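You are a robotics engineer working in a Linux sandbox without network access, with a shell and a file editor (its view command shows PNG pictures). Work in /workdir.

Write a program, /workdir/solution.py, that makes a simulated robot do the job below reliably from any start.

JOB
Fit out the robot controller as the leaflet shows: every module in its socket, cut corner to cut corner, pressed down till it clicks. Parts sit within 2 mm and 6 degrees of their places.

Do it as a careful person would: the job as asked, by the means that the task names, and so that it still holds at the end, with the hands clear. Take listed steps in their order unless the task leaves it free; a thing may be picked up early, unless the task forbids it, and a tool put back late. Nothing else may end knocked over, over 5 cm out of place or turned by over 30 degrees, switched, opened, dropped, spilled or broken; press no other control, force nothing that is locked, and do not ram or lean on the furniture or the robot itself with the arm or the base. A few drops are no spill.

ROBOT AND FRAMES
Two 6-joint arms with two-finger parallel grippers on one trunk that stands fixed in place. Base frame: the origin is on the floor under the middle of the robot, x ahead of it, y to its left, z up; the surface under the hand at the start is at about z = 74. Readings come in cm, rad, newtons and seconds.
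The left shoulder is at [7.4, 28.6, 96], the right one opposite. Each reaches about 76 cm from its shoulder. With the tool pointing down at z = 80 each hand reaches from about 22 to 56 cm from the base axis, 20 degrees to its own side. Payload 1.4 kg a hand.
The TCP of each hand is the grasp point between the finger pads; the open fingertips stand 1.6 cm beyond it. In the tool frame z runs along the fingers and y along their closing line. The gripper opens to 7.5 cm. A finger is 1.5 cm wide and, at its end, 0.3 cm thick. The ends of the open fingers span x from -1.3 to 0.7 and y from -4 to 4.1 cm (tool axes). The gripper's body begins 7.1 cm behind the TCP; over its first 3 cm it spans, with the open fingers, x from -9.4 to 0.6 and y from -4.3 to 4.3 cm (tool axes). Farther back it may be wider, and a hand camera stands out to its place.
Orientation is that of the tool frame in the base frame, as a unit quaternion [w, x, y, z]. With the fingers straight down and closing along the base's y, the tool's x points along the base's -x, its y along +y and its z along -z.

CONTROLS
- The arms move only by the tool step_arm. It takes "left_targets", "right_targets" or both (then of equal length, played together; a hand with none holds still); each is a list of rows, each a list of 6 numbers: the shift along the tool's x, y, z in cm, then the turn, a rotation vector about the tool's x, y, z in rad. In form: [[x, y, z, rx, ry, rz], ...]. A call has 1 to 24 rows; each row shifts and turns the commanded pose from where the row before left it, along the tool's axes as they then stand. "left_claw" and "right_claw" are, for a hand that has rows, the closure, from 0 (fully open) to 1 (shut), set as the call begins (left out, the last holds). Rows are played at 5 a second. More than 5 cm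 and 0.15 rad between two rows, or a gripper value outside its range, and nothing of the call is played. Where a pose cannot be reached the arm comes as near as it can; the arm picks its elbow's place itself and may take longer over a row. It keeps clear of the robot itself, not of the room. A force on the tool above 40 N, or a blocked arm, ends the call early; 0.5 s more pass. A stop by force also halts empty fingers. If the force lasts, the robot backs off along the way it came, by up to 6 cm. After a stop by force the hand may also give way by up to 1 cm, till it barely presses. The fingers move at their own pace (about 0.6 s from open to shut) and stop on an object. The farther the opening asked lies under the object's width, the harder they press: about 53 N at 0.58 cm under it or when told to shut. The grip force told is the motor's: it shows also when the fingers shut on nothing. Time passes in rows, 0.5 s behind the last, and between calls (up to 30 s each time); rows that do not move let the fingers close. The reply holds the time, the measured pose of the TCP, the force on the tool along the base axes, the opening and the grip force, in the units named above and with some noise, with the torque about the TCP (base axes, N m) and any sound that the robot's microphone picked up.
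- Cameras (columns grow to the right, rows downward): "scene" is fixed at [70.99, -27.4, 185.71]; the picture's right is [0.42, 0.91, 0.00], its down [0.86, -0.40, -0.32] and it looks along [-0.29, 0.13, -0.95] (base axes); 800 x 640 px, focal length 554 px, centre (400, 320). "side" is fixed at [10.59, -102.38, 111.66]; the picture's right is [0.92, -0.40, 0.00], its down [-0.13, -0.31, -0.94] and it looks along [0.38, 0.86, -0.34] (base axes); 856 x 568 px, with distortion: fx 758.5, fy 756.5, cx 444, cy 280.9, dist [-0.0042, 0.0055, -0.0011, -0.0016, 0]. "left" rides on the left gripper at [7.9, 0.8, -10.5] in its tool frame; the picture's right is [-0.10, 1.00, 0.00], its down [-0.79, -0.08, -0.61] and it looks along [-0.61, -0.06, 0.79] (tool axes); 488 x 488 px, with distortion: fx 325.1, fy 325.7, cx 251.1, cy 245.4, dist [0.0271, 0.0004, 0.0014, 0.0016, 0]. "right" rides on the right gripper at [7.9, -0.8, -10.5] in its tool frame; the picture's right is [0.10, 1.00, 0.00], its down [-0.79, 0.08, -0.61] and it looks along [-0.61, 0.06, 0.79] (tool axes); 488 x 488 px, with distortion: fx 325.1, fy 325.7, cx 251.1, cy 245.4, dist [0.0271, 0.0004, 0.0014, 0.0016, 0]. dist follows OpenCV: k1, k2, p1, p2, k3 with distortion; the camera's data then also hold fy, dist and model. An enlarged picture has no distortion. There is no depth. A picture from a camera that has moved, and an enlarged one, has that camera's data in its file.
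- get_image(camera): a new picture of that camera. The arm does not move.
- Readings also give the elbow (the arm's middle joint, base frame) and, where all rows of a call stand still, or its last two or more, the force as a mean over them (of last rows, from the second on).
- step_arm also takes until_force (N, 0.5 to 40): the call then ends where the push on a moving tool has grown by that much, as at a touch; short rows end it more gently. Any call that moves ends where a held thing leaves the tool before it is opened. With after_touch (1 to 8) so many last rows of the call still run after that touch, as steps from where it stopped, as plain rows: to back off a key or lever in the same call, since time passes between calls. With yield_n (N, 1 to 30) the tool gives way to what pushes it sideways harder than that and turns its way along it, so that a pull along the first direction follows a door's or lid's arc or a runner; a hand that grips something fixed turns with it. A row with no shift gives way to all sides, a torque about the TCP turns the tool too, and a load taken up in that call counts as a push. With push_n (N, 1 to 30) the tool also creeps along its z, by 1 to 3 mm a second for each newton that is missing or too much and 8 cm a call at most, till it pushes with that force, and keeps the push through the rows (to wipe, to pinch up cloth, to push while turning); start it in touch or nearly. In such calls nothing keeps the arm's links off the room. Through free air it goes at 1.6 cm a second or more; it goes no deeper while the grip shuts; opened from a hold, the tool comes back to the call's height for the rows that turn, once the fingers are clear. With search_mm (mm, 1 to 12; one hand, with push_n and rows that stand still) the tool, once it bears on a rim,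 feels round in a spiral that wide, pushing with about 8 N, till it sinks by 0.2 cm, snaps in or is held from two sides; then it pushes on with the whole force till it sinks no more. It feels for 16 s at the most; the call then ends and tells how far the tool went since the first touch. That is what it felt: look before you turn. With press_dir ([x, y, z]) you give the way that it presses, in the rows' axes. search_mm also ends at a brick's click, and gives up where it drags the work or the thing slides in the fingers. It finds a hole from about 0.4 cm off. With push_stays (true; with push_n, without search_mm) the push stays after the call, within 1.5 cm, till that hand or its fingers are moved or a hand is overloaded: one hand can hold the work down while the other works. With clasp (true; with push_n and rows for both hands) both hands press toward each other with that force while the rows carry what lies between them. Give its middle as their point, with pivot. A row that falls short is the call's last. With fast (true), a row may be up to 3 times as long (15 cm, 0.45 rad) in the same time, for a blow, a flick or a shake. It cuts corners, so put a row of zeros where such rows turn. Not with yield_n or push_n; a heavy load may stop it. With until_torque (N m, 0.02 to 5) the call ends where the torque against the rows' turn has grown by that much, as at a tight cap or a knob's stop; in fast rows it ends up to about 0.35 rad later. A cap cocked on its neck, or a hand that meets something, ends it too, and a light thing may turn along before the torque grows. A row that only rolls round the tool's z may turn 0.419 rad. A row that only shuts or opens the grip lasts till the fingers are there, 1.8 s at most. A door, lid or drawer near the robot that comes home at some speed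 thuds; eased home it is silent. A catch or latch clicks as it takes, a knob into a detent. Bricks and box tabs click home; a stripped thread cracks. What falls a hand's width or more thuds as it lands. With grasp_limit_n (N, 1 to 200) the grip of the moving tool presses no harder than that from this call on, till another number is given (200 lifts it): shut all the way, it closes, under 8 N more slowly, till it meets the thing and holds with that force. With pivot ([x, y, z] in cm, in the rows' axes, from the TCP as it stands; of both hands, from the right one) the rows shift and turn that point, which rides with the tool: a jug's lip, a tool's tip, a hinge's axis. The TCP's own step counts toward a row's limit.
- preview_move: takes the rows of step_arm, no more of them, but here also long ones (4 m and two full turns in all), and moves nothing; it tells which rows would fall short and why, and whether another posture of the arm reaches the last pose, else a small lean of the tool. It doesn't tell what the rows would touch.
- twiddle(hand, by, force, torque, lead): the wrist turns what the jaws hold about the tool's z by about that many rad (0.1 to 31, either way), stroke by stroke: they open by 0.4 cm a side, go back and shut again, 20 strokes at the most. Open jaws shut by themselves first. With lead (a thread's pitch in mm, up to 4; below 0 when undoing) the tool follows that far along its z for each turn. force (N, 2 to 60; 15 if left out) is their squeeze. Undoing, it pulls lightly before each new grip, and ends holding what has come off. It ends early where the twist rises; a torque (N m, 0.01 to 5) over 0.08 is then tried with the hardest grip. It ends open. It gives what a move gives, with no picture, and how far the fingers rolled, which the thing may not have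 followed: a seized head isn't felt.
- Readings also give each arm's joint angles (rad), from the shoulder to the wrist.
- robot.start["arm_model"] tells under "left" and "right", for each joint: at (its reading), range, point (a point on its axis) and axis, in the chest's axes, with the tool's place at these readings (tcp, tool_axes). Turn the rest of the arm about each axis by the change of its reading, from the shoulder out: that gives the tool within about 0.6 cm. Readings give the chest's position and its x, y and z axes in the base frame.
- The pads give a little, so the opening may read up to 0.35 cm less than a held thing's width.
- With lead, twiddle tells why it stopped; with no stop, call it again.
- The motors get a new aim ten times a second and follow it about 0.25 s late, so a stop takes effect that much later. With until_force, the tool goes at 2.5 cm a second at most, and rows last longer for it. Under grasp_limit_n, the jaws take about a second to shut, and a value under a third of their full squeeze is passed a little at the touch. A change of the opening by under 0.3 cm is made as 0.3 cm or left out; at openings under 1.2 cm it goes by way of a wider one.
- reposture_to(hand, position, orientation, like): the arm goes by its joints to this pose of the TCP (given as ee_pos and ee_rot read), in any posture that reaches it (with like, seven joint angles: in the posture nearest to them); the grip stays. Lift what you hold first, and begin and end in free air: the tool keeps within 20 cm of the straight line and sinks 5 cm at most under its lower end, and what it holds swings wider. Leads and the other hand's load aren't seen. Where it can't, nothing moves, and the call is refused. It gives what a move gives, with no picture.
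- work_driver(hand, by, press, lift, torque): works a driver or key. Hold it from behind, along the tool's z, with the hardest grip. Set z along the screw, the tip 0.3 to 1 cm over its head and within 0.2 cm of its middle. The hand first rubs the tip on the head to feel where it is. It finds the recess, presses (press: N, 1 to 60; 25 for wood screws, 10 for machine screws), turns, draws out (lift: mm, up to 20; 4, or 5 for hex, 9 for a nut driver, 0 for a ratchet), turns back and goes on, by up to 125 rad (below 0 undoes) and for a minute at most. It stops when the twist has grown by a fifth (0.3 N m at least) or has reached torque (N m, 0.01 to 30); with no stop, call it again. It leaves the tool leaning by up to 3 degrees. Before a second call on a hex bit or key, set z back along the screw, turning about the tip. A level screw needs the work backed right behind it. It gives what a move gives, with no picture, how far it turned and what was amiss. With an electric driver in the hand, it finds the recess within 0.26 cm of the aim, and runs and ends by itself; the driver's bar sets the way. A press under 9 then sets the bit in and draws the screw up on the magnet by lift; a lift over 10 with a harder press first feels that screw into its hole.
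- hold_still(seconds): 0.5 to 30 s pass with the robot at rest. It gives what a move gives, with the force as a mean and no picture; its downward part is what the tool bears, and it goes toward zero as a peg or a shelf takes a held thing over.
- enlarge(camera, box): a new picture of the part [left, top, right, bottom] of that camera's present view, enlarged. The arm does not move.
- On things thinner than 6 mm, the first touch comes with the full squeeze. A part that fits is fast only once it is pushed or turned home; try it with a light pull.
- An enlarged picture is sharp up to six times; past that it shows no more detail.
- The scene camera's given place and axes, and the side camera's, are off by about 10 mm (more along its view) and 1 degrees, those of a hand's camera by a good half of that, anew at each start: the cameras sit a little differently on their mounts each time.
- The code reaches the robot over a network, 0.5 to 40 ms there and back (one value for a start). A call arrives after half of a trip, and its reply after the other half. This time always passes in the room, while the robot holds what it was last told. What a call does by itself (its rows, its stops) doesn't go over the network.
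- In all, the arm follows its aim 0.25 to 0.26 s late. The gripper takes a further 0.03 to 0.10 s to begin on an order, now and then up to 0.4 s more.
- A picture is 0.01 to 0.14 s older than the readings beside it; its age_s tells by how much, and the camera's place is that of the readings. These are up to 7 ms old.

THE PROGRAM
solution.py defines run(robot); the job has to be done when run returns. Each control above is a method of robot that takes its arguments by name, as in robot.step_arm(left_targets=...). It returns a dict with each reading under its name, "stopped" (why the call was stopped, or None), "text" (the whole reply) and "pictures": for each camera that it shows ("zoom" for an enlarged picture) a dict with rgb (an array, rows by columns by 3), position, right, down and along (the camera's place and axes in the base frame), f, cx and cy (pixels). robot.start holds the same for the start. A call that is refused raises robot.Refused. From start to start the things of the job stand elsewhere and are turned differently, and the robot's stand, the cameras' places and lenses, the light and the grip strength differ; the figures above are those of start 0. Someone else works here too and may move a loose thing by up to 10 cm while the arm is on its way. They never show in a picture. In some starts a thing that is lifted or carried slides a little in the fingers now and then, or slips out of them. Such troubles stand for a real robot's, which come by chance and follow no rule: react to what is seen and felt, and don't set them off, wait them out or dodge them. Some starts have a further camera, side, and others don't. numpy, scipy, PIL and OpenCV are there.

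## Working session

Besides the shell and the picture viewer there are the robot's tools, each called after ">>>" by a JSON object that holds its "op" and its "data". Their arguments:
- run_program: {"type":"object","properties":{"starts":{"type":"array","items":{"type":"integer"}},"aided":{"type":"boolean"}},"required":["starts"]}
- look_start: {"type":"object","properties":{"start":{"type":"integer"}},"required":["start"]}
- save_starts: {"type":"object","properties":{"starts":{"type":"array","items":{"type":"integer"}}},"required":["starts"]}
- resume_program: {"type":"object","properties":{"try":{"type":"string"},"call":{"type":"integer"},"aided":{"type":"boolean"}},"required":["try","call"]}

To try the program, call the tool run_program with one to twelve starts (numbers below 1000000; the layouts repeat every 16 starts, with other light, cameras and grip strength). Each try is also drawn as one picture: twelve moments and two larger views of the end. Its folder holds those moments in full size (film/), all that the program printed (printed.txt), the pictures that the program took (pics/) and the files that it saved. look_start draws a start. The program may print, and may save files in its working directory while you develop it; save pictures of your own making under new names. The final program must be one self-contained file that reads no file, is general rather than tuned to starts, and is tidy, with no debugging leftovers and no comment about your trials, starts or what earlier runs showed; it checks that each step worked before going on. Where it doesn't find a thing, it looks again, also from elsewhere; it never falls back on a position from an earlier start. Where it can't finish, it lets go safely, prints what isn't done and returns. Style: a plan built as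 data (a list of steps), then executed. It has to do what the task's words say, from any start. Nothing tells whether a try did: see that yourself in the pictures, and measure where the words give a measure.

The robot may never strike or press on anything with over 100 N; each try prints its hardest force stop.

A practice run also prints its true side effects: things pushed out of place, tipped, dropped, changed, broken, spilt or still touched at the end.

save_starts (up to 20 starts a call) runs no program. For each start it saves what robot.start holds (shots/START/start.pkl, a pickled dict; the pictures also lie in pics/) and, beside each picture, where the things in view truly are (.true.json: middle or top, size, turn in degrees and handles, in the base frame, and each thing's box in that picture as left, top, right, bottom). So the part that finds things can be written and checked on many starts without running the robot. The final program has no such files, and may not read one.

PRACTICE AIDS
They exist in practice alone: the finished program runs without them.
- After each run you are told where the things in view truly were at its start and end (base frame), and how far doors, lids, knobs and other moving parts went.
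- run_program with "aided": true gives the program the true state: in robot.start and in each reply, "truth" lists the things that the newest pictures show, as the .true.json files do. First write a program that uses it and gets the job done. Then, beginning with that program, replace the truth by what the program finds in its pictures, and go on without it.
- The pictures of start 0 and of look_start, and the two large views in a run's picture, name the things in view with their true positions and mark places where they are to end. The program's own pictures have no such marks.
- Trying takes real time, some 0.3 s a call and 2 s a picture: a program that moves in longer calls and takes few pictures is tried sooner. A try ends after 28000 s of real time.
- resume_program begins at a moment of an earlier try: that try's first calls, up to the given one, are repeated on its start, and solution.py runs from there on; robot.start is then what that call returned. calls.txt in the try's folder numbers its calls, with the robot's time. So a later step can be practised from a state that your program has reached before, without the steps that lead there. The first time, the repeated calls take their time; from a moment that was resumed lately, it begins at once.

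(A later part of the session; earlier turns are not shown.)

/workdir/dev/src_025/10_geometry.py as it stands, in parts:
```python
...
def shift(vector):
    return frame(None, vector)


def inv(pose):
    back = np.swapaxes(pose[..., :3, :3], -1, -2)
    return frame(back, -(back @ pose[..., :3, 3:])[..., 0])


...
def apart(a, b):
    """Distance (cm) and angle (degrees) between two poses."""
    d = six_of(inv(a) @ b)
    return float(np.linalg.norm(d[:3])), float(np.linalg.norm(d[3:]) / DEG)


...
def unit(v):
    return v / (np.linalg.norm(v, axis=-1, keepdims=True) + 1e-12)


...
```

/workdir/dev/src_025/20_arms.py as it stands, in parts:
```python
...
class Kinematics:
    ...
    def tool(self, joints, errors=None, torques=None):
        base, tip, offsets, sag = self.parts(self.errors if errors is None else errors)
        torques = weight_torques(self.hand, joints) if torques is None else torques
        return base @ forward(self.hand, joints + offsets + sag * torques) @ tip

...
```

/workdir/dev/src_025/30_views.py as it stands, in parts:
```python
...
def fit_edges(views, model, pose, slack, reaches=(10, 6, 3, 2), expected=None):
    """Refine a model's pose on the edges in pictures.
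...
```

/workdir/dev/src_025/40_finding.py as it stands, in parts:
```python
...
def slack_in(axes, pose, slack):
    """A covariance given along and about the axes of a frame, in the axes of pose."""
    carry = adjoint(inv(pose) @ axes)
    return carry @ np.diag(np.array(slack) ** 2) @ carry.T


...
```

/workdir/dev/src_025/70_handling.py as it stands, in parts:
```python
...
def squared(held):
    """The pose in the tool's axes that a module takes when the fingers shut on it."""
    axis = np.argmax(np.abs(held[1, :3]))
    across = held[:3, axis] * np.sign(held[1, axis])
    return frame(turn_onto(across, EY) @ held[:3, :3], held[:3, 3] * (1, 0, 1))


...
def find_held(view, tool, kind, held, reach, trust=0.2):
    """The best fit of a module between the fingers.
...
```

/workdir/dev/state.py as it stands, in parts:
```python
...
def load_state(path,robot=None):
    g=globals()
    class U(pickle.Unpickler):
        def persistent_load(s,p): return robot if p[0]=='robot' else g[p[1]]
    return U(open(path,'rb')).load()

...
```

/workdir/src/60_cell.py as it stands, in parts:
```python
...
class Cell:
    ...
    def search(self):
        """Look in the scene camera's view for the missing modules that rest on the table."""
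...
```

```bash
cd /workdir; ls runs/026_start122/dbg | awk -F_ '$1>=705 && $1<=810'; cat dev/mont.py; python dev/mont.py runs/026_start122/dbg/0713_near.jpg runs/026_start122/dbg/0721_held.jpg runs/026_start122/dbg/0724_held.jpg runs/026_start122/dbg/0733_held.jpg runs/026_start122/dbg/0764_held.jpg runs/026_start122/dbg/0806_held.jpg
```

```text
0710_near.jpg
0713_near.jpg
0721_held.jpg
0724_held.jpg
0732_board.jpg
0733_held.jpg
0763_board.jpg
0764_held.jpg
0784_board.jpg
0785_held.jpg
0806_held.jpg
import sys,pickle
from PIL import Image
def mont(ims,out,cols=3,scale=1):
    w=max(i.size[0] for i in ims);h=max(i.size[1] for i in ims)
    W=Image.new('RGB',(w*min(cols,len(ims)),h*((len(ims)+cols-1)//cols)))
    for j,i in enumerate(ims): W.paste(i,((j%cols)*w,(j//cols)*h))
    if scale!=1: W=W.resize((int(W.size[0]*scale),int(W.size[1]*scale)),Image.LANCZOS)
    W.save(out)
if __name__=='__main__':
    mont([Image.open(f) for f in sys.argv[3:]],'/workdir/v/a.png',int(sys.argv[1]),float(sys.argv[2]))Traceback (most recent call last):
  File "/workdir/dev/mont.py", line 10, in <module>
    mont([Image.open(f) for f in sys.argv[3:]],'/workdir/v/a.png',int(sys.argv[1]),float(sys.argv[2]))
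                                                                  ~~~^^^^^^^^^^^^^
ValueError: invalid literal for int() with base 10: 'runs/026_start122/dbg/0713_near.jpg'
```

View /workdir/v/a.png

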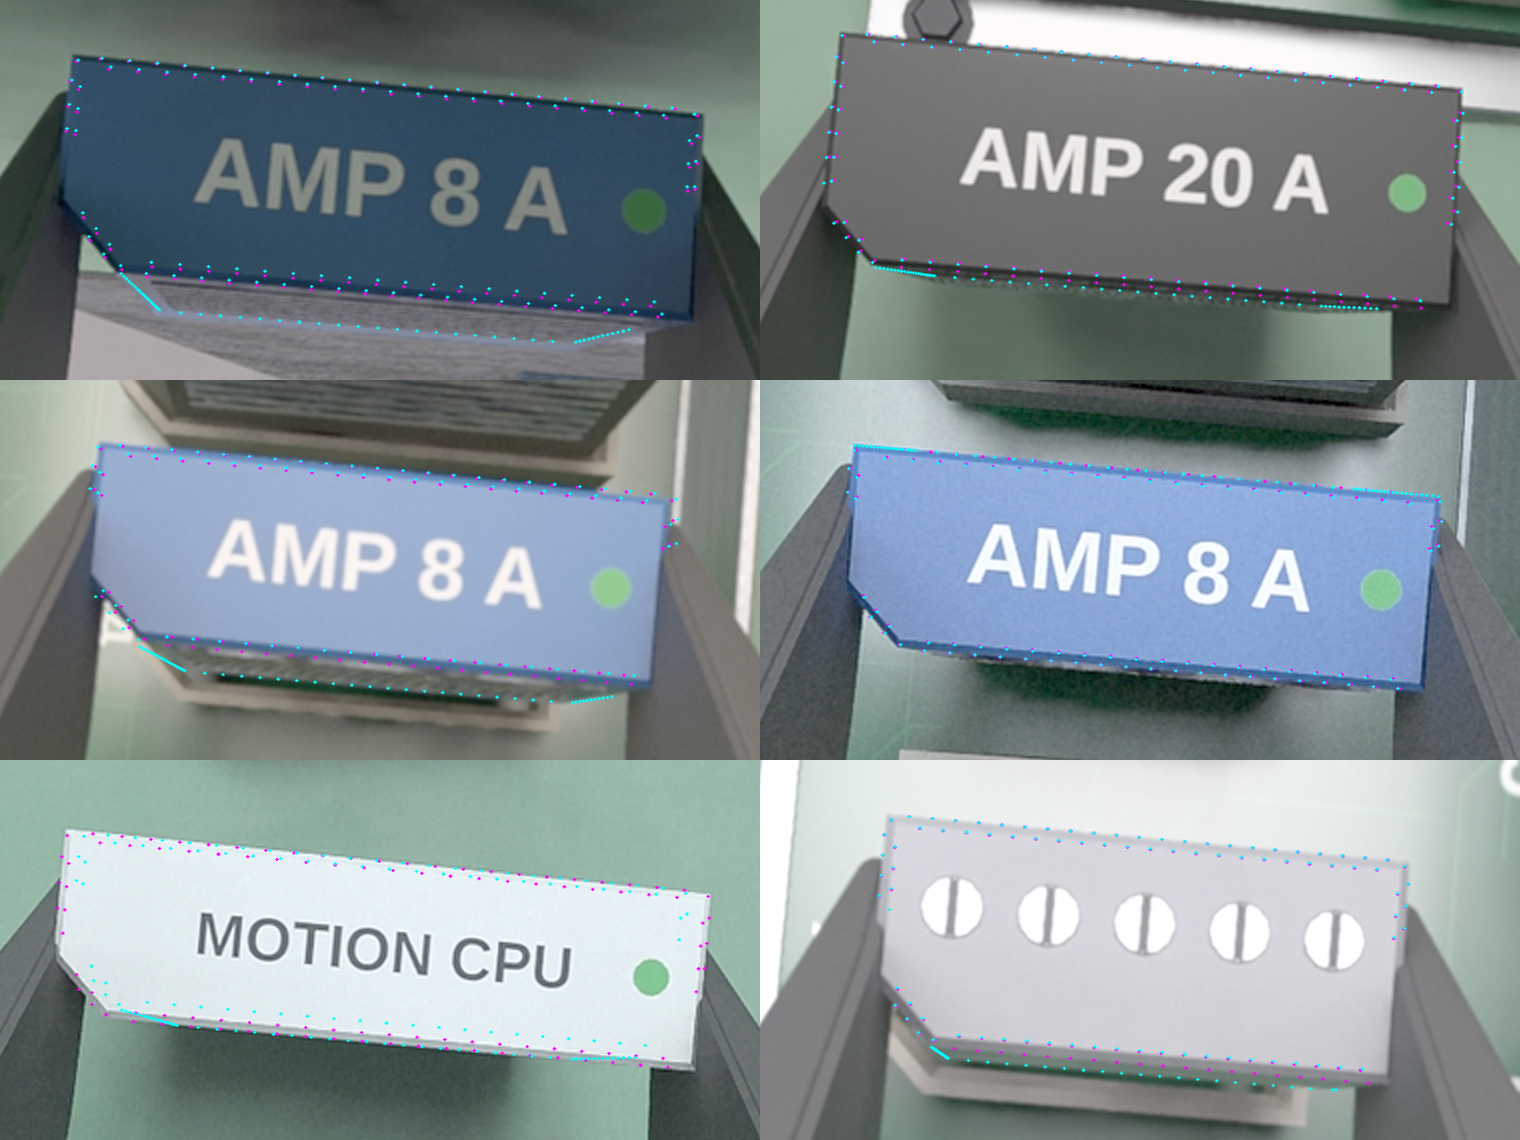

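```bash
cd /workdir; D=runs/026_start122/dbg; python dev/mont.py 3 1 $D/0713_near.jpg $D/0721_held.jpg $D/0724_held.jpg $D/0733_held.jpg $D/0764_held.jpg $D/0806_held.jpg
```

```text
(no output)
```

View /workdir/v/a.png

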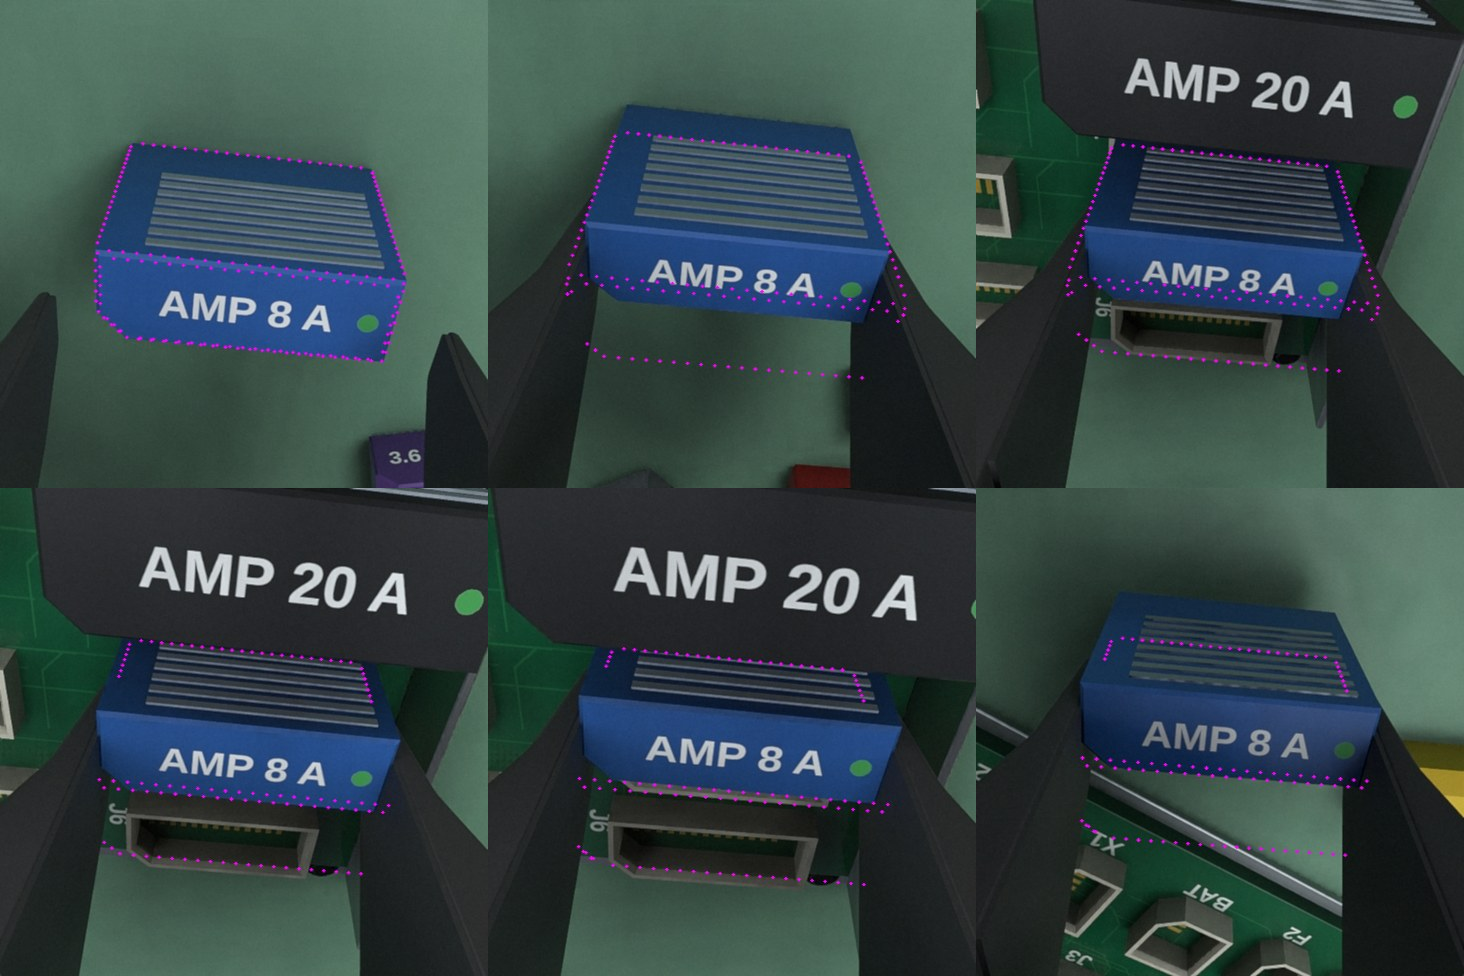

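```bash
cd /workdir; nproc; cat dev/lib.py; cat dev/state.py; ls runs/02[346]_*/cases/*_held.pkl | wc -l; grep -h " held " runs/02[346]_*/log.txt | python -c "
import sys,re,numpy as np
v=[float(re.search(r'held [a-zA-Z ]+ ([0-9.]+) ',l).group(1)) for l in sys.stdin]
print(len(v),np.histogram(v,[0,.3,.4,.5,.6,.7,.8,.9,1.01]))"; ls dev/*.py | tr '\n' ' '
```

```text
2
import glob,pickle,json,os,sys,time
for _f in sorted(glob.glob('/workdir/src/*.py')):
    exec(compile(open(_f).read(),_f,'exec'))
np.set_printoptions(precision=3,suppress=True,linewidth=170)
from mont import mont,Image
def overlay(view,items,scale=1):
    im=cv2.resize(view.rgb,None,fx=scale,fy=scale,interpolation=cv2.INTER_CUBIC).copy()
    for (model,pose),col in zip(items,itertools.cycle([(255,0,255),(0,255,255),(255,128,0)])):
        m=visible_marks(view,model,pose)
        for u,v in view.project(apply(pose,m.points)):
            cv2.circle(im,(int(((u+.5)*scale-.5)*8),int(((v+.5)*scale-.5)*8)),8,col,-1,cv2.LINE_AA,3)
    return Image.fromarray(im)
exec(open('/workdir/dev/state.py').read())
import pickle,io
def brief(p):
    a=np.argmax(np.abs(p[2,:3]));b=(a+1)%3
    return f"({p[0,3]:.1f},{p[1,3]:.1f},{p[2,3]:.2f}){'-+'[int(p[2,a]>0)]}{'xyz'[a]}/{math.acos(min(1,abs(p[2,a])))/DEG:.0f} yaw{math.atan2(p[1,b],p[0,b])/DEG:.0f}"
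def _restore_view(d,jpg):
    v=View.__new__(View);v.__dict__.update(d);v.rgb=cv2.imdecode(jpg,1);v.image=cv2.GaussianBlur(v.rgb.astype(np.float32),(0,0),0.7);return v
def dump_state(obj,path):
    g=globals();names={id(v):k for k,v in g.items() if k.isupper() and k!='G' and type(v).__name__ in('Kind','Solid','BoardModel','LeafletModel')}
    class P(pickle.Pickler):
        def persistent_id(s,o):
            if id(o) in names: return ('g',names[id(o)])
            if type(o).__name__=='Tap': return ('robot',)
            if isinstance(o,type) and g.get(o.__name__) is o and o.__module__ in(g.get('__name__'),'builtins'): return ('g',o.__name__)
            if o is _restore_view: return ('g','_restore_view')
            if o is _make: return ('g','_make')
        def reducer_override(s,o):
            if isinstance(o,View): return _restore_view,({k:v for k,v in o.__dict__.items() if k not in('rgb','image')},cv2.imencode('.png',o.rgb)[1])
            if not isinstance(o,type) and g.get(type(o).__name__) is type(o) and hasattr(o,'__dict__') and type(o).__module__ in(g.get('__name__'),'builtins'): return _make,(type(o),),o.__dict__
            return NotImplemented
    with open(path,'wb') as f: P(f).dump(obj)
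def _make(t): return t.__new__(t)
def load_state(path,robot=None):
    g=globals()
    class U(pickle.Unpickler):
        def persistent_load(s,p): return robot if p[0]=='robot' else g[p[1]]
    return U(open(path,'rb')).load()

KINDS=(PSU,CPU,LARGE_AMP,SMALL_AMP,RELAY,FUSE,BATTERY,GREEN,RED,GREY)
_vi=View.__init__
def _vinit(v,picture,pose=None):
    keep={};blur=cv2.GaussianBlur
    def spy(im,*a): keep['rgb']=im;return blur(im,*a)
    cv2.GaussianBlur=spy
    try: _vi(v,picture,pose)
    finally: cv2.GaussianBlur=blur
    v.rgb=keep['rgb'].astype(np.uint8)
View.__init__=_vinit
_take=Hand.take
def _take2(h,reply): _take(h,reply);h.force=np.array(reply[h.name+'_contact_force'])
Hand.take=_take2
1916
dev/a1.py dev/a2.py dev/a3.py dev/a4.py dev/a5.py dev/b0.py dev/b1.py dev/b2.py dev/b3.py dev/ba.py dev/ba2.py dev/build.py dev/c1.py dev/d1.py dev/d2.py dev/e31.py dev/e32.py dev/ed.py dev/em.py dev/em2.py dev/em3.py dev/em4.py dev/em5.py dev/f1.py dev/f2.py dev/f3.py dev/f4.py dev/g1.py dev/h1.py dev/h5.py dev/h6.py dev/h7.py dev/helds.py dev/hooks.py dev/k1.py dev/k2.py dev/k3.py dev/k4.py dev/k5.py dev/k6.py dev/kin0.py dev/l1.py dev/l2.py dev/layouts.py dev/lib.py dev/m1.py dev/mont.py dev/p1.py dev/p2.py dev/p3.py dev/po.py dev/pr.py dev/pr2.py dev/prof.py dev/q1.py dev/r1.py dev/r10.py dev/r2.py dev/r3.py dev/r4.py dev/r5.py dev/r6.py dev/r9.py dev/rb.py dev/rb2.py dev/sl.py dev/smoke.py dev/snaps.py dev/solution_025.py dev/state.py dev/t1.py dev/t29.py dev/t29b.py dev/t29c.py dev/t29d.py dev/t_block.py dev/t_first.py dev/t_press.py dev/t_r.py dev/t_stress.py dev/t_stuck.py dev/t_survey.py dev/t_w.py dev/u1.py dev/u2.py dev/u3.py dev/u4.py dev/u5.py dev/u6.py dev/u7.py Traceback (most recent call last):
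  File "<string>", line 3, in <module>
    v=[float(re.search(r'held [a-zA-Z ]+ ([0-9.]+) ',l).group(1)) for l in sys.stdin]
             ^^^^^^^^^^^^^^^^^^^^^^^^^^^^^^^^^^^^^^^^^^^^^^^^
AttributeError: 'NoneType' object has no attribute 'group'
```

```bash
cd /workdir; sed -n 95,224p src/30_views.py
```

```text
        side = np.zeros(3) if side is None else side
        parts.append((a + (b - a) * along, np.tile(unit(b - a), (count, 1)), np.tile(side, (count, 1)),
                      np.full(count, float(weight)), np.full(count, index)))
    return Marks(*map(np.concatenate, zip(*parts)))


def image_marks(view, marks, pose):
    """Marks in the camera's frame, their pixels, and the edges' normals in the picture."""
    relative = inv(view.pose) @ pose
    seen = apply(relative, marks.points)
    pixels = view.pixels(seen)
    tangent = unit(view.pixels(apply(relative, marks.points + 0.01 * marks.ways)) - pixels)
    normal = tangent[:, ::-1] * (-1, 1)
    lighter = np.sum((view.pixels(apply(relative, marks.points + 0.01 * marks.sides)) - pixels) * normal, 1)
    return seen, pixels, np.where(lighter[:, None] < 0, -normal, normal)


def nearest_edges(view, marks, pixels, normal, reach):
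    """For each mark the offset (pixels) to the likeliest edge within reach, and that edge's contrast."""
    step = 1.0 if reach > 4 else 0.5
    count = int(math.ceil(reach / step)) + 2
    across = np.arange(-count, count + 1) * step
    tangent = normal[:, ::-1] * (1, -1)
    taps = (pixels[:, None, None] + across[None, :, None, None] * normal[:, None, None]
            + np.array([-3, -1.5, 0, 1.5, 3])[None, None, :, None] * tangent[:, None, None])
    colour = view.colours(taps).mean(2)
    change = (colour[:, 2:] - colour[:, :-2]) / step
    signed = np.any(marks.sides != 0, 1)[:, None]
    slope = np.where(signed, np.maximum(change.mean(-1), 0), np.sqrt((change ** 2).mean(-1)))
    before, middle, after, across = slope[:, :-2], slope[:, 1:-1], slope[:, 2:], across[2:-2]
    contrast = middle / (colour[:, 2:-2].mean(-1) + 14)
    liking = np.minimum(contrast, 0.25 + 0.1 * contrast) * np.exp(-(across / reach) ** 2)
    liking = liking * ((middle >= before) & (middle > after))
    best = np.arange(len(pixels)), liking.argmax(1)
    bow = np.minimum(before[best] - 2 * middle[best] + after[best], -1e-9)
    fine = np.clip(0.5 * (before[best] - after[best]) / bow, -0.5, 0.5)
    return across[best[1]] + fine * step, np.where(liking[best] > 0, contrast[best], 0)


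@dataclass
class Fit:
    pose: np.ndarray
    support: float = 0.0
    count: int = 0
    spread: np.ndarray = None


def visible_marks(view, model, pose):
    marks = model.marks(apply(inv(pose), view.pose[:3, 3]), view.f)
    return marks[view.open_to(apply(pose, marks.points))]


def fit_edges(views, model, pose, slack, reaches=(10, 6, 3, 2), expected=None):
    """Refine a model's pose on the edges in pictures.

    slack gives how far the pose may stray from expected, along and about the model's axes.
    """
    expected = pose if expected is None else expected
    slack = np.asarray(slack, float)
    stiffness = np.diag(slack ** -2.0) if slack.ndim == 1 else np.linalg.inv(slack)
    result = Fit(pose)
    for reach in reaches:
        rows, misses, weights, nominal = [], [], [], []
        for view in views:
            marks = visible_marks(view, model, pose)
            if len(marks) < 4:
                continue
            seen, pixels, normal = image_marks(view, marks, pose)
            miss, strength = nearest_edges(view, marks, pixels, normal, reach)
            slope = np.column_stack([normal, -np.sum(normal * seen[:, :2], 1) / seen[:, 2]])
            slope = (slope * view.f / seen[:, 2:]) @ (inv(view.pose) @ pose)[:3, :3]
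            rows.append(np.hstack([slope, np.cross(marks.points, slope)]))
            misses.append(miss)
            weights.append(marks.weights * np.clip((strength - 0.015) / 0.06, 0, 1))
            nominal.append(marks.weights)
        if not rows:
            return Fit(pose)
        rows, misses, weights, nominal = map(np.concatenate, (rows, misses, weights, nominal))
        drift, step = six_of(inv(expected) @ pose), np.zeros(6)
        for width in (1.0, 0.6, 0.4, 0.3, 0.3):
            scale = max(0.7, width * reach * 0.7)
            trust = weights / (1 + ((misses - rows @ step) / scale) ** 2) ** 2 / (2 * scale) ** 2
            normal_matrix = rows.T @ (rows * trust[:, None]) + stiffness
            step = np.linalg.solve(normal_matrix, rows.T @ (trust * misses) - stiffness @ drift)
        pose = pose @ motion(step)
        agree = weights * np.exp(-0.5 * ((misses - rows @ step) / 1.0) ** 2)
        result = Fit(pose, float(agree.sum() / nominal.sum()), len(rows), np.linalg.inv(normal_matrix))
    return result


def slide_search(view, model, poses, reach, keep=1):
    """Slide the model over the picture by up to reach pixels, from each of several poses.

    Gives (score, pose) for the best places; the slide is taken as a shift across the line of sight.
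    """
    shrink = max(1, int(round(reach / 30)))
    small = cv2.resize(np.log(view.image + 14), None, fx=1 / shrink, fy=1 / shrink, interpolation=cv2.INTER_AREA)
    gx, gy = (cv2.Sobel(small, cv2.CV_32F, *order) / 4 for order in ((1, 0), (0, 1)))
    span, maps = int(reach / shrink) + 1, {}

    def response(heading, signed):
        if (heading, signed) not in maps:
            change = gx * math.cos(heading * math.pi / 8) + gy * math.sin(heading * math.pi / 8)
            total = np.sqrt((gx ** 2 + gy ** 2).mean(-1))
            along = np.maximum(change.mean(-1), 0) if signed else np.sqrt((change ** 2).mean(-1))
            level = np.minimum(along, 0.2) / 0.2 * (along / (total + 0.01)) ** 4
            level = cv2.GaussianBlur(cv2.dilate(level.astype(np.float32), np.ones((3, 3))), (0, 0), 0.8)
            maps[heading, signed] = np.pad(level, span)
        return maps[heading, signed]

    found = []
    for pose in poses:
        marks = visible_marks(view, model, pose)
        if len(marks) < 8:
            continue
        marks = marks[::max(1, len(marks) // 250)]
        seen, pixels, normal = image_marks(view, marks, pose)
        cells = np.clip((pixels + 0.5) // shrink, 0, np.array(small.shape[1::-1]) - 1).astype(int)
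        headings = np.round(np.arctan2(normal[:, 1], normal[:, 0]) * 8 / math.pi).astype(int)
        total = np.zeros((2 * span + 1,) * 2, np.float32)
        for (u, v), heading, signed, weight in zip(cells, headings, np.any(marks.sides != 0, 1), marks.weights):
            level = response(heading % (16 if signed else 8), bool(signed))
            total += weight * level[v:v + 2 * span + 1, u:u + 2 * span + 1]
        total /= marks.weights.sum()
        for _ in range(keep):
            v, u = np.unravel_index(total.argmax(), total.shape)
            slide = np.array([u - span, v - span, 0]) * shrink * np.median(seen[:, 2]) / view.f
            found.append((float(total[v, u]), shift(view.pose[:3, :3] @ slide) @ pose))
            total[max(0, v - 4):v + 5, max(0, u - 4):u + 5] = 0
    return sorted(found, key=lambda pair: -pair[0])
```

```bash
cd /workdir/dev; cat > h8.py <<'EOF'
# compare find_held with/without guesses slid along gravity on the saved cases
from lib import *
from multiprocessing import Pool
cv2.setNumThreads(1)
def slid_fits(view, tool, kind, held):
    def refined(pose, slide, turn):
        pose = tool @ squared(inv(tool) @ pose)
        return fit_edges([view], kind, pose, slack_in(tool, pose, (slide, 0.05, slide, 0.008, turn, 0.008)),(12, 8, 6, 4, 3, 2))
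    fall=unit(-tool[2,:3]*(1,0,1))
    return [refined(tool@shift(d*fall)@held,0.3,0.008) for d in (0.4,0.8,1.2,1.6,2.0,2.4)]
def one(f):
    a=load_state(f);view,tool,kind,held,reach=a[:5]
    old=find_held(*a)
    t=time.process_time();fs=slid_fits(view,tool,kind,held);dt=time.process_time()-t
    return f,kind.name,(old.support,old.count,inv(tool)@old.pose),[(x.support,x.count,inv(tool)@x.pose) for x in fs],held,dt
if __name__=='__main__':
    fs=sorted(glob.glob('/workdir/runs/02[346]_*/cases/*_held.pkl'))
    with Pool(2) as p: out=p.map(one,fs,8)
    pickle.dump(out,open('h8.pkl','wb'))
EOF
OMP_NUM_THREADS=1 OPENBLAS_NUM_THREADS=1 timeout 570 python h8.py; ls -la h8.pkl
```

```text
-rw-r--r-- 1 agent agent 2879855 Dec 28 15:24 h8.pkl
```

```bash
cd /workdir/dev; cat > h9.py <<'EOF'
from lib import *
out=pickle.load(open('h8.pkl','rb'))
s=np.array([o[2][0] for o in out]);print(np.histogram(s,[0,.3,.4,.5,.6,.7,.8,.9,1.01]),np.mean([o[5] for o in out]))
n=0
for f,k,old,fs,held,dt in out:
    b=max(fs,key=lambda x:x[0])
    if b[0]>old[0]+0.05 and apart(b[2],old[2])[0]>0.15:
        n+=1
        print(f.split('/')[3],f.split('/')[-1][:4],k,'old %.2f %d'%old[:2],(old[2]-held)[:3,3].round(2),'new %.2f %d'%b[:2],(b[2]-held)[:3,3].round(2),round(apart(b[2],held)[1],1))
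print(n)
print('weak')
for f,k,old,fs,held,dt in out:
    if old[0]<0.62: print(f.split('/')[3],f.split('/')[-1][:4],k,'old %.2f %d'%old[:2],'best %.2f'%max(x[0] for x in fs),end=' | ')
EOF
python h9.py
```

```text
(array([   0,    1,    3,    4,   23,   98,  714, 1073]), array([0.  , 0.3 , 0.4 , 0.5 , 0.6 , 0.7 , 0.8 , 0.9 , 1.01])) 0.058325729186325594
023_start118 1275 red terminal block old 0.67 130 [ 0.02 -0.01 -0.03] new 0.85 129 [-0.11 -0.04  0.19] 0.5
024_start108 2002 green terminal block old 0.77 114 [ 0.01  0.   -0.01] new 0.84 98 [-0.7   0.01  1.05] 0.4
024_start112 0523 large amplifier old 0.56 133 [ 0.34 -0.03 -0.29] new 0.74 137 [ 0.84 -0.04  1.06] 0.2
024_start112 0897 small amplifier old 0.80 134 [ 0.08 -0.01 -0.06] new 0.89 125 [-0.31  0.    0.54] 0.7
024_start112 0902 small amplifier old 0.78 133 [0.   0.   0.01] new 0.83 131 [-0.13 -0.01  0.15] 0.3
024_start114 1692 fuse carrier old 0.80 104 [-0.    0.03  0.01] new 0.89 105 [-0.43 -0.03  0.62] 0.4
024_start117 0699 large amplifier old 0.63 120 [ 0.   -0.02  0.04] new 0.74 125 [0.27 0.03 0.19] 0.3
026_start122 0721 small amplifier old 0.55 134 [ 0.19  0.01 -0.14] new 0.95 137 [0.19 0.01 1.43] 0.3
8
weak
023_start118 0147 large amplifier old 0.48 144 best 0.23 | 023_start119 0375 large amplifier old 0.56 109 best 0.32 | 024_start108 1392 safety relay old 0.57 146 best 0.30 | 024_start112 0523 large amplifier old 0.56 133 best 0.74 | 026_start120 0127 large amplifier old 0.61 140 best 0.40 | 026_start121 0126 power supply old 0.61 101 best 0.43 | 026_start122 0239 safety relay old 0.31 122 best 0.34 | 026_start122 0686 large amplifier old 0.47 111 best 0.34 | 026_start122 0721 small amplifier old 0.55 134 best 0.95 | 026_start122 0806 small amplifier old 0.49 102 best 0.44 | 026_start127 0628 small amplifier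 old 0.62 131 best 0.37 | 
```

```bash
cd /workdir; F=""; for c in 023_start118/0147 023_start119/0375 024_start108/1392 024_start112/0523 026_start120/0127 026_start121/0126 026_start122/0239 026_start122/0686 026_start127/0628 024_start117/0699 023_start118/1275 024_start108/2002; do F="$F runs/${c%/*}/dbg/${c#*/}_held.jpg"; done; python dev/mont.py 4 0.8 $F; for c in 023_start118/147 023_start119/375 024_start108/1392 024_start112/523 026_start120/127 026_start121/126 026_start122/239 026_start122/686 026_start127/628; do n=${c#*/}; echo "== $c"; awk -F'[][ ]' -v n=$n '$2>=n-4 && $2<=n+26' runs/${c%/*}/log.txt | grep -v "push\|sink\|board" | cut -c1-150 | head -8; done
```

```text
== 023_start118/147
[145 233]   grip 0 6.97 F [-0.6 -0.4  1. ] lag 0.34
[147 234]   held large amplifier 0.48 144 off [-0.13 -0.   -0.07] [0.03 1.48 0.02] y -0.0 0.2s
[151 243]   held large amplifier 0.91 144 off [ 0.16  0.   -0.03] [ 0.2  -1.57 -0.17] y 0.0 0.2s
[160 250]   touch True F [ 0.1 -0.1 -0.6] lag -0.2 z 73.93
[161 251]   grip 7.5 7.5 F [ 0.4  0.6 -0.6] lag -0.18
[163 253]   near large amplifier 0.91 206 (29.2,-3.2,75.27)+x/0 yaw-150 off [ 0.19 -0.08 -0.03] 0.2 0.3s
[164 253] PLAN left power supply (41.3,37.3,76.00)+x/0 yaw10 y45 -> (38.0,30.0,77.20)+z/0 yaw-60 q [ -26.38   39.82  107.09   43.65   45.91 -114.39]
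[167 259]   near power supply 0.87 195 (41.2,37.7,76.10)+x/0 yaw11 off [-0.11  0.36  0.1 ] 0.2 0.4s
== 023_start119/375
[373 494]   grip 0 7.15 F [ 0.  -0.6  0.7] lag 0.27
[375 495]   held large amplifier 0.56 109 off [ 0.03 -0.02  0.03] [ 0.07 -0.01 -0.07] y -0.02 0.3s
[379 504]   held large amplifier 0.81 103 off [-0.29 -0.01  0.27] [-0.   -0.    0.06] y -0.02 0.3s
[382 506]   held large amplifier 0.81 103 off [ 0. -0. -0.] [ 0.03 -0.    0.  ] y -0.02 0.2s
[395 524] TEXT heard: snap
[396 526]   PRESS home
[397 527]   grip 7.5 7.49 F [-4.7 -0.6  0.4] lag -0.78
[400 529] PLAN left large amplifier (67.0,38.7,75.30)+x/0 yaw-142 y120 -> (29.0,21.0,75.30)+x/0 yaw180 q [-19.4   76.17  43.79  48.85  62.75 110.17]
== 024_start108/1392
[1388 2107]   held safety relay 0.97 134 off [-0.07  0.01  0.01] [-0.11 -0.05  0.43] y 0.01 0.2s
[1392 2114]   held safety relay 0.57 146 off [-0.93 -0.02  1.  ] [  0.12 -14.47  -0.21] y -0.01 0.2s
[1401 2123]   touch True F [ 0.6 -1.2 -0.4] lag 0.22 z 74.01
[1402 2124]   grip 4.8 4.83 F [ 0.1 -0.1  0.6] lag -0.02
[1404 2126]   near safety relay 0.86 200 (42.5,8.1,75.94)+z/0 yaw146 off [ 0.77 -0.54 -0.16] 4.6 0.4s
[1405 2126] PLAN left safety relay (42.5,8.1,76.10)+z/0 yaw146 y0 -> K2 q [30.62 62.29 57.49 66.85 88.   -3.26]
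[1408 2130]   near safety relay 0.92 202 (42.2,8.5,76.12)+z/0 yaw145 off [-0.34  0.33  0.02] 0.2 0.3s
[1412 2132]   near safety relay 0.93 202 (42.1,8.3,76.04)+z/0 yaw145 off [-0.04 -0.12 -0.09] 0.1 0.3s
== 024_start112/523
[521 771]   grip 0 2.56 F [ 0.  -0.2  0.5] lag 0.2
[523 772]   held large amplifier 0.56 133 off [ 0.34 -0.03 -0.29] [ 0.06 -0.38 -0.14] y -0.03 0.2s
[526 777]   held large amplifier 0.79 143 off [0.53 0.   1.32] [-0.    0.14 -0.12] y -0.02 0.3s
[528 777]   held large amplifier 0.8 143 off [-0. -0. -0.] [ 0.02  0.03 -0.02] y -0.03 0.2s
[536 793] TEXT heard: snap
[537 794]   PRESS home
[538 796]   grip 3.3 3.26 F [ 1.1  0.4 -0.1] lag -0.4
[541 797] PLAN right large amplifier (28.4,-2.0,75.30)+x/0 yaw-130 y50 -> (47.0,-36.0,77.50)+z/0 yaw-90 q [  39.64   40.94  105.4    39.93   48.71 -10
== 026_start120/127
[125 190]   grip 0 6.97 F [-0.8 -0.2  0.4] lag 0.41
[127 191]   held large amplifier 0.61 140 off [-0.05  0.02 -0.13] [-0.12  0.1   0.29] y 0.02 0.2s
[131 200]   held large amplifier 0.94 141 off [ 0.03 -0.01 -0.02] [-0.12  0.01  0.18] y 0.01 0.2s
[139 206]   touch True F [ 0.3 -0.9 -1.1] lag -0.38 z 73.98
[140 207]   grip 7.5 7.5 F [ 0.6  0.2 -0.3] lag -0.24
[142 210]   near large amplifier 0.9 164 (26.2,27.1,77.69)-y/0 yaw-1 off [0.21 0.06 0.09] 0.3 0.3s
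[143 210] PLAN left power supply (67.5,36.4,76.00)+x/0 yaw14 z90 -> (26.0,36.0,77.60)-y/0 yaw120 q [-6.82 60.76 77.03 -6.17 95.52  7.67]
[147 220]   near power supply 0.88 173 (67.5,36.6,76.11)+x/0 yaw14 off [-0.01  0.19  0.11] 0.2 0.3s
== 026_start121/126
[124 177]   grip 0 6.35 F [-0.8  0.3  2.1] lag 0.16
[126 179]   held power supply 0.61 101 off [-0.03  0.01 -0.04] [-0.03  0.03  0.05] y 0.01 0.2s
[130 186]   held power supply 0.89 101 off [ 0.  0. -0.] [-0.    0.07 -0.04] y 0.01 0.2s
[138 192]   touch True F [ 0.2 -0.4 -1.1] lag -0.62 z 74.17
[139 193]   grip 7.5 7.47 F [-0.5 -0.4 -0.6] lag -0.27
[141 195]   near power supply 0.89 113 (29.0,45.0,77.80)-y/0 yaw90 off [0.04 0.02 0.2 ] 0.2 0.3s
[142 195] PLAN left power supply (29.0,45.0,77.60)-y/0 yaw90 x45 -> PSU q [-52.87  61.86  82.56  76.89  66.85  25.1 ]
[145 201]   near power supply 0.82 154 (29.2,44.6,77.82)-y/1 yaw90 off [ 0.17 -0.34  0.22] 1.3 0.3s
== 026_start122/239
[237 367]   grip 0 4.1 F [0.3 0.2 0.5] lag 0.37
[239 369]   held safety relay 0.31 122 off [-0.08  0.02 -0.1 ] [ 0.11 -0.06 -0.2 ] y 0.02 0.2s
[242 373]   held safety relay 0.92 125 off [-0.01  0.01 -0.17] [ 0.23 -0.13 -0.17] y 0.01 0.1s
[250 379]   touch True F [ 0.  0. -1.] lag 0.14 z 74.06
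[251 380]   grip 5.4 5.42 F [-0.2  0.3  0. ] lag 0.09
[253 382]   near safety relay 0.96 202 (35.4,-2.6,75.16)+x/0 yaw30 off [-0.07 -0.02  0.06] 0.2 0.3s
[254 382] PLAN left power supply (34.4,10.4,76.00)+x/0 yaw-56 z90 -> (32.0,36.0,77.60)-y/0 yaw60 q [ 29.17  22.29 148.59 -30.4   70.58 -22.48]
[260 398]   near power supply 0.79 203 (34.5,10.3,75.85)+x/0 yaw-56 off [ 0.08 -0.06 -0.15] 0.2 0.3s
== 026_start122/686
[684 972]   grip 0 7.18 F [ 0.1 -0.5  3. ] lag 0.36
[686 973]   held large amplifier 0.47 111 off [-0.03  0.02 -0.03] [ 0.03  0.   -0.03] y 0.02 0.3s
[690 983]   held large amplifier 0.87 107 off [-0.2  -0.01  0.34] [-0.12 -0.14  0.11] y 0.01 0.3s
[693 984]   held large amplifier 0.85 107 off [-0.02 -0.01  0.03] [ 0.02 -0.01  0.03] y 0.0 0.2s
[702 996] TEXT heard: snap
[703 998]   PRESS home
[704 999]   grip 7.5 7.49 F [ 0.7  0.2 -0.5] lag -0.93
[707 1001] PLAN right small amplifier (44.6,-34.6,76.80)+z/0 yaw-56 y0 -> J4 q [-12.26  43.36  92.54  44.13  91.25  42.95]
== 026_start127/628
[626 831]   grip 0 5.94 F [-0.8 -0.3  0.2] lag 0.15
[628 833]   held small amplifier 0.62 131 off [ 0.04 -0.01  0.02] [0.2  0.28 0.04] y -0.01 0.2s
[632 842]   held small amplifier 0.8 131 off [ 0.01  0.   -0.01] [-0.01 -0.38 -0.01] y -0.01 0.2s
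[637 845]   held small amplifier 0.86 131 off [ 0. -0. -0.] [-0.05 -0.05  0.03] y -0.01 0.2s
[648 863] TEXT heard: snap
[649 864]   PRESS home
[650 865]   grip 6.7 6.73 F [ 0.  -0.5 -0.5] lag 0.11
[653 867] PLAN right small amplifier (54.7,-19.5,75.00)+x/0 yaw-148 z90 -> (35.0,15.0,75.00)+x/0 yaw180 q [  9.84  58.95  66.28  43.18  85.05 -18.99]
```

View /workdir/v/a.png

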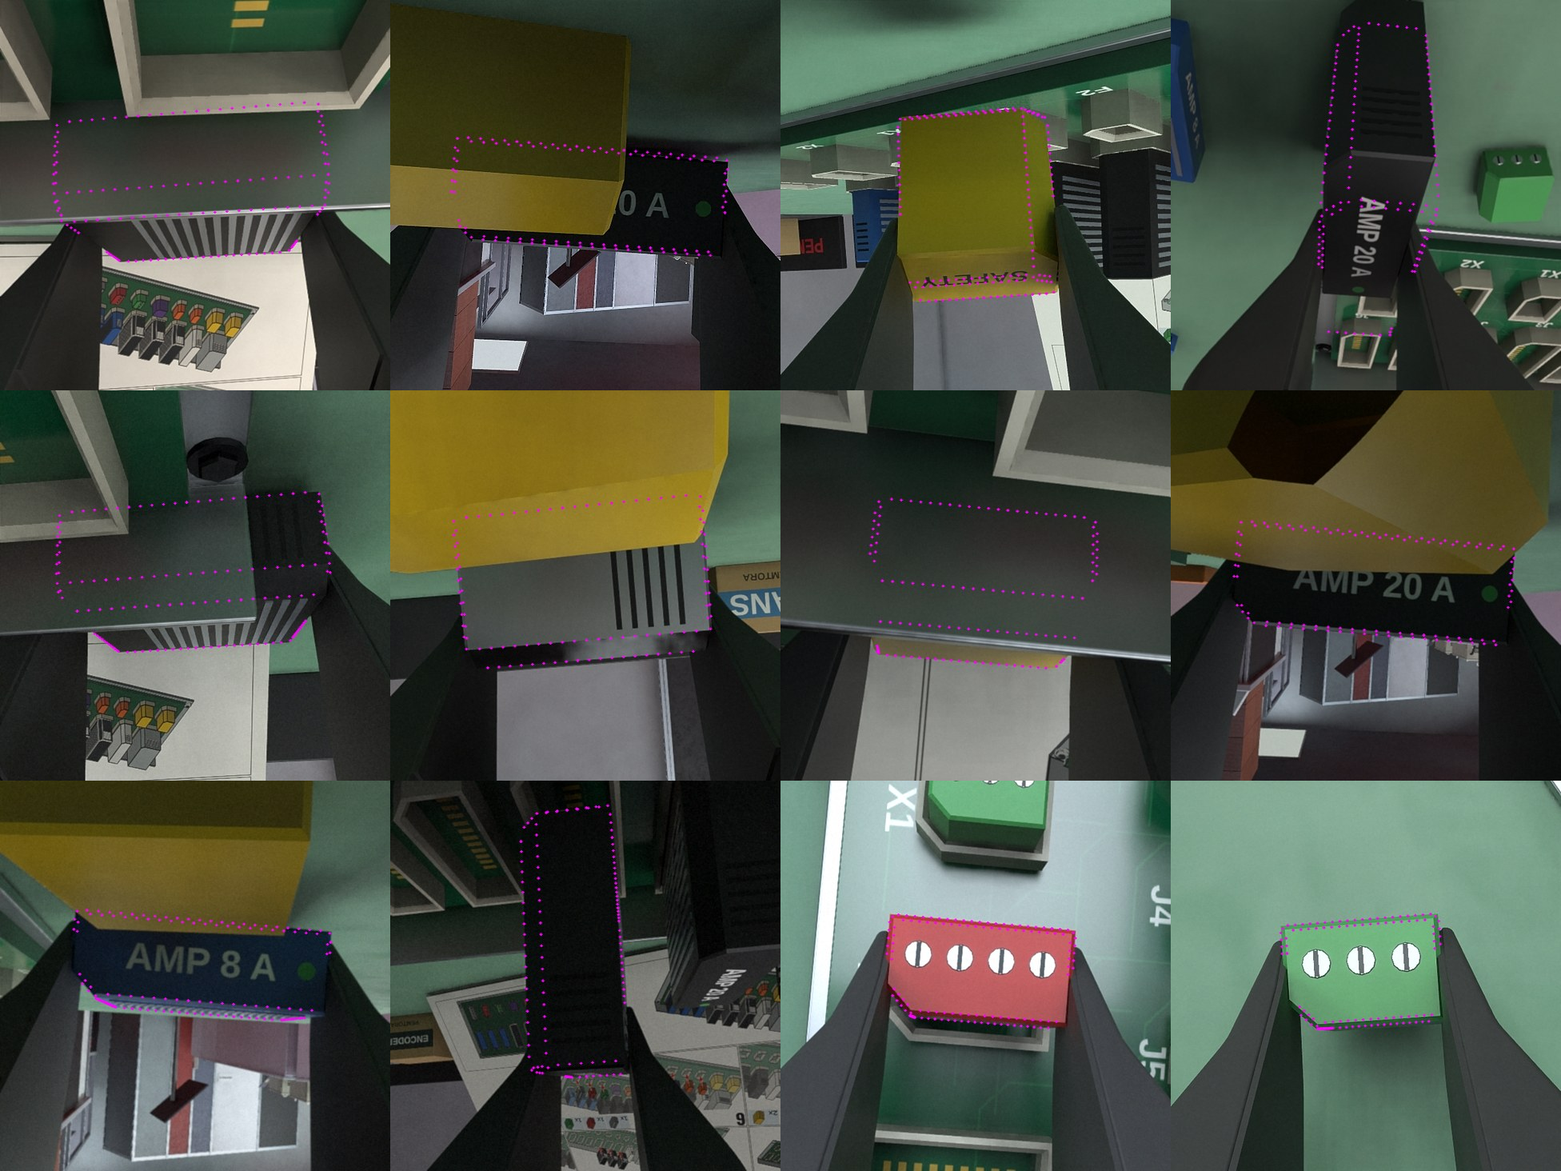

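```bash
cd /workdir/dev; cat > r11.py <<'EOF'
import glob,re,numpy as np
rows=[]
for f in sorted(glob.glob('/workdir/runs/02[346]_*/log.txt')):
    L=open(f).read().split('\n')
    for i,l in enumerate(L):
        if ' sink ' in l and i+1<len(L) and ' push ' in L[i+1]:
            n=int(l[1:].split()[0]);p=int(L[i-1][1:].split()[0])
            j=i+1
            while 'PRESS' not in L[j] and 'TROUBLE' not in L[j] and j<len(L)-2: j+=1
            rows.append((float(l.split('lag')[1]),n-p,f.split('/')[3],l,L[j].split()[-1],L[i+1]))
lag=np.array([r[0] for r in rows]);n=np.array([r[1] for r in rows])
print(len(rows),np.percentile(lag,[0,1,5,25,50,75,95,99,100]),np.percentile(n,[50,75,95,99,100]))
for r in rows:
    if abs(r[0])>1.0 or r[1]>9: print(r[2],r[1],r[3],r[4],r[5][r[5].index('F'):])
EOF
python r11.py; grep -n "def unit" -A4 ../src/10_geometry.py; grep -n "SOCKET_GAP\b.*=\|TABLE_GAP.*=" ../src/*.py | head -3
```

```text
475 [-2.87   -1.4252 -1.019  -0.42   -0.1     0.095   0.333   0.5752  2.3   ] [ 4.  6.  8. 10. 13.]
023_start108 5 [199 289]   sink [ 0.01 -0.04 -0.05] 0.1 lag -1.27 home F [-4.2  0.4  5.2]
023_start108 0 [560 778]   sink [-0.03  0.02 -0.89] 0.3 lag -2.87 home F [ 1.1  0.5 -1.4]
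023_start108 4 [708 986]   sink [ 0.01 -0.06 -0.48] 0.1 lag -1.28 home F [-4.9 -2.8  1.8]
023_start108 11 [796 1120]   sink [ 0.08  0.07 -0.02] 0.3 lag -0.33 home F [6.1 0.3 4.5]
023_start108 0 [1452 1964]   sink [-0.03  0.   -0.79] 0.1 lag -2.04 outside F [-2.1  1.3 -0.8]
023_start108 4 [1481 1990]   sink [ 0.07 -0.01 -0.91] 0.2 lag -1.95 home F [1.7 0.1 0.4]
023_start109 6 [176 261]   sink [-0.02  0.09 -0.37] 0.2 lag -1.14 home F [-1.   0.8  2.4]
023_start111 4 [194 301]   sink [-0.01 -0.04 -0.33] 0.1 lag -1.01 home F [-1.1  1.1  2.8]
023_start112 4 [192 287]   sink [ 0.02 -0.04  0.02] 0.2 lag -1.36 home F [-0.9  0.9  4. ]
023_start112 5 [615 812]   sink [0.09 0.02 1.41] 0.6 lag 1.51 tipped F [-3.2 -1.4 10.3]
023_start114 4 [311 468]   sink [ 0.06  0.04 -0.12] 0.3 lag -1.07 home F [-1.2 -0.4  4. ]
023_start114 10 [430 624]   sink [ 0.55 -0.28  0.92] 1.5 lag 0.32 outside F [ 2.8 -3.2  9.6]
023_start118 5 [227 314]   sink [-0.01  0.02 -0.25] 0.4 lag -1.06 home F [ 5.2 -2.3  3.7]
023_start118 11 [349 459]   sink [ 0.01  0.02 -0.09] 0.3 lag -0.87 home F [-1.  -1.1  4.2]
023_start119 3 [313 418]   sink [ 0.03  0.01 -0.04] 0.2 lag -1.08 home F [0.9 0.1 4.9]
024_start108 4 [179 254]   sink [0.06 0.01 0.  ] 0.2 lag -1.22 stuck F [-1.5  0.9  4.5]
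024_start108 6 [817 1243]   sink [ 0.09  0.03 -0.09] 0.2 lag -1.69 stuck F [-0.8  0.9  5.3]
024_start108 10 [988 1510]   sink [-0.05  0.05 -0.4 ] 0.2 lag -0.64 stuck F [-2.6 -1.5  3.6]
024_start108 11 [2093 3171]   sink [ 0.13  0.07 -0.39] 0.2 lag -0.33 home F [1.7 2.3 6.6]
024_start112 7 [196 287]   sink [ 0.08  0.07 -0.11] 0.2 lag -1.42 stuck F [-0.8  0.2  5.9]
024_start112 0 [528 777]   sink [ 0.03  0.03 -0.36] 0.5 lag -1.01 home F [1.6 0.8 2.9]
024_start113 2 [502 841]   sink [ 0.05 -0.05 -0.27] 0.1 lag -1.28 stuck F [-1.2  1.   4.2]
024_start113 6 [609 990]   sink [-0.02  0.02 -0.23] 0.2 lag -1.07 stuck F [-0.1 -0.3  3.9]
024_start113 4 [739 1189]   sink [-0.06 -0.03 -0.26] 0.3 lag -1.26 stuck F [-1.3 -0.3  4.2]
024_start114 7 [250 338]   sink [-0.1  -0.05 -0.18] 0.2 lag -1.44 stuck F [ 0.5 -0.1  5. ]
024_start114 10 [581 893]   sink [-0.05 -0.04 -0.42] 0.2 lag -1.31 stuck F [ 0.4 -0.5  2.1]
024_start114 10 [1613 2442]   sink [0.04 0.02 0.05] 0.2 lag 0.57 home F [ 0.  -0.6  6.6]
024_start115 6 [175 250]   sink [ 0.02 -0.05 -0.14] 0.2 lag -1.09 stuck F [-4.8  1.8  2.9]
024_start115 4 [1140 1738]   sink [ 0.08 -0.03  0.05] 0.1 lag -1.01 home F [1.4 0.7 5.9]
026_start120 6 [203 276]   sink [ 0.07 -0.01 -0.16] 0.3 lag -1.17 home F [-3.7  0.2  7.5]
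026_start120 5 [387 488]   sink [ 0.04 -0.05 -0.01] 0.4 lag -1.01 home F [-3.2  1.6  5.7]
026_start121 3 [168 224]   sink [0.04 0.04 0.08] 0.3 lag -1.18 home F [-2.8  0.6  5.9]
026_start122 3 [376 544]   sink [ 0.01 -0.    0.08] 0.2 lag -1.26 home F [-3.7  2.3  8.8]
026_start122 3 [696 987]   sink [ 0.01  0.01 -0.26] 0.2 lag -1.04 home F [-0.5 -0.1  3.2]
026_start122 2 [756 1043]   sink [-0.05 -0.14 -0.28] 0.3 lag 2.3 outside F [ -5.9 -10.6  19.6]
026_start122 13 [777 1063]   sink [ 0.03 -0.17  0.08] 0.4 lag -1.21 outside F [ -4.2 -23.2  20.5]
83:def unit(v):
84-    return v / (np.linalg.norm(v, axis=-1, keepdims=True) + 1e-12)
85-
86-
87-def grid(xs, ys, zs):
../src/50_planning.py:9:TABLE_GAP, SOCKET_GAP = 1.2, 0.7
../src/50_planning.py:30:    def holding(self, hands, relief, pose, spots=None, gap=TABLE_GAP, least=0.0):
```

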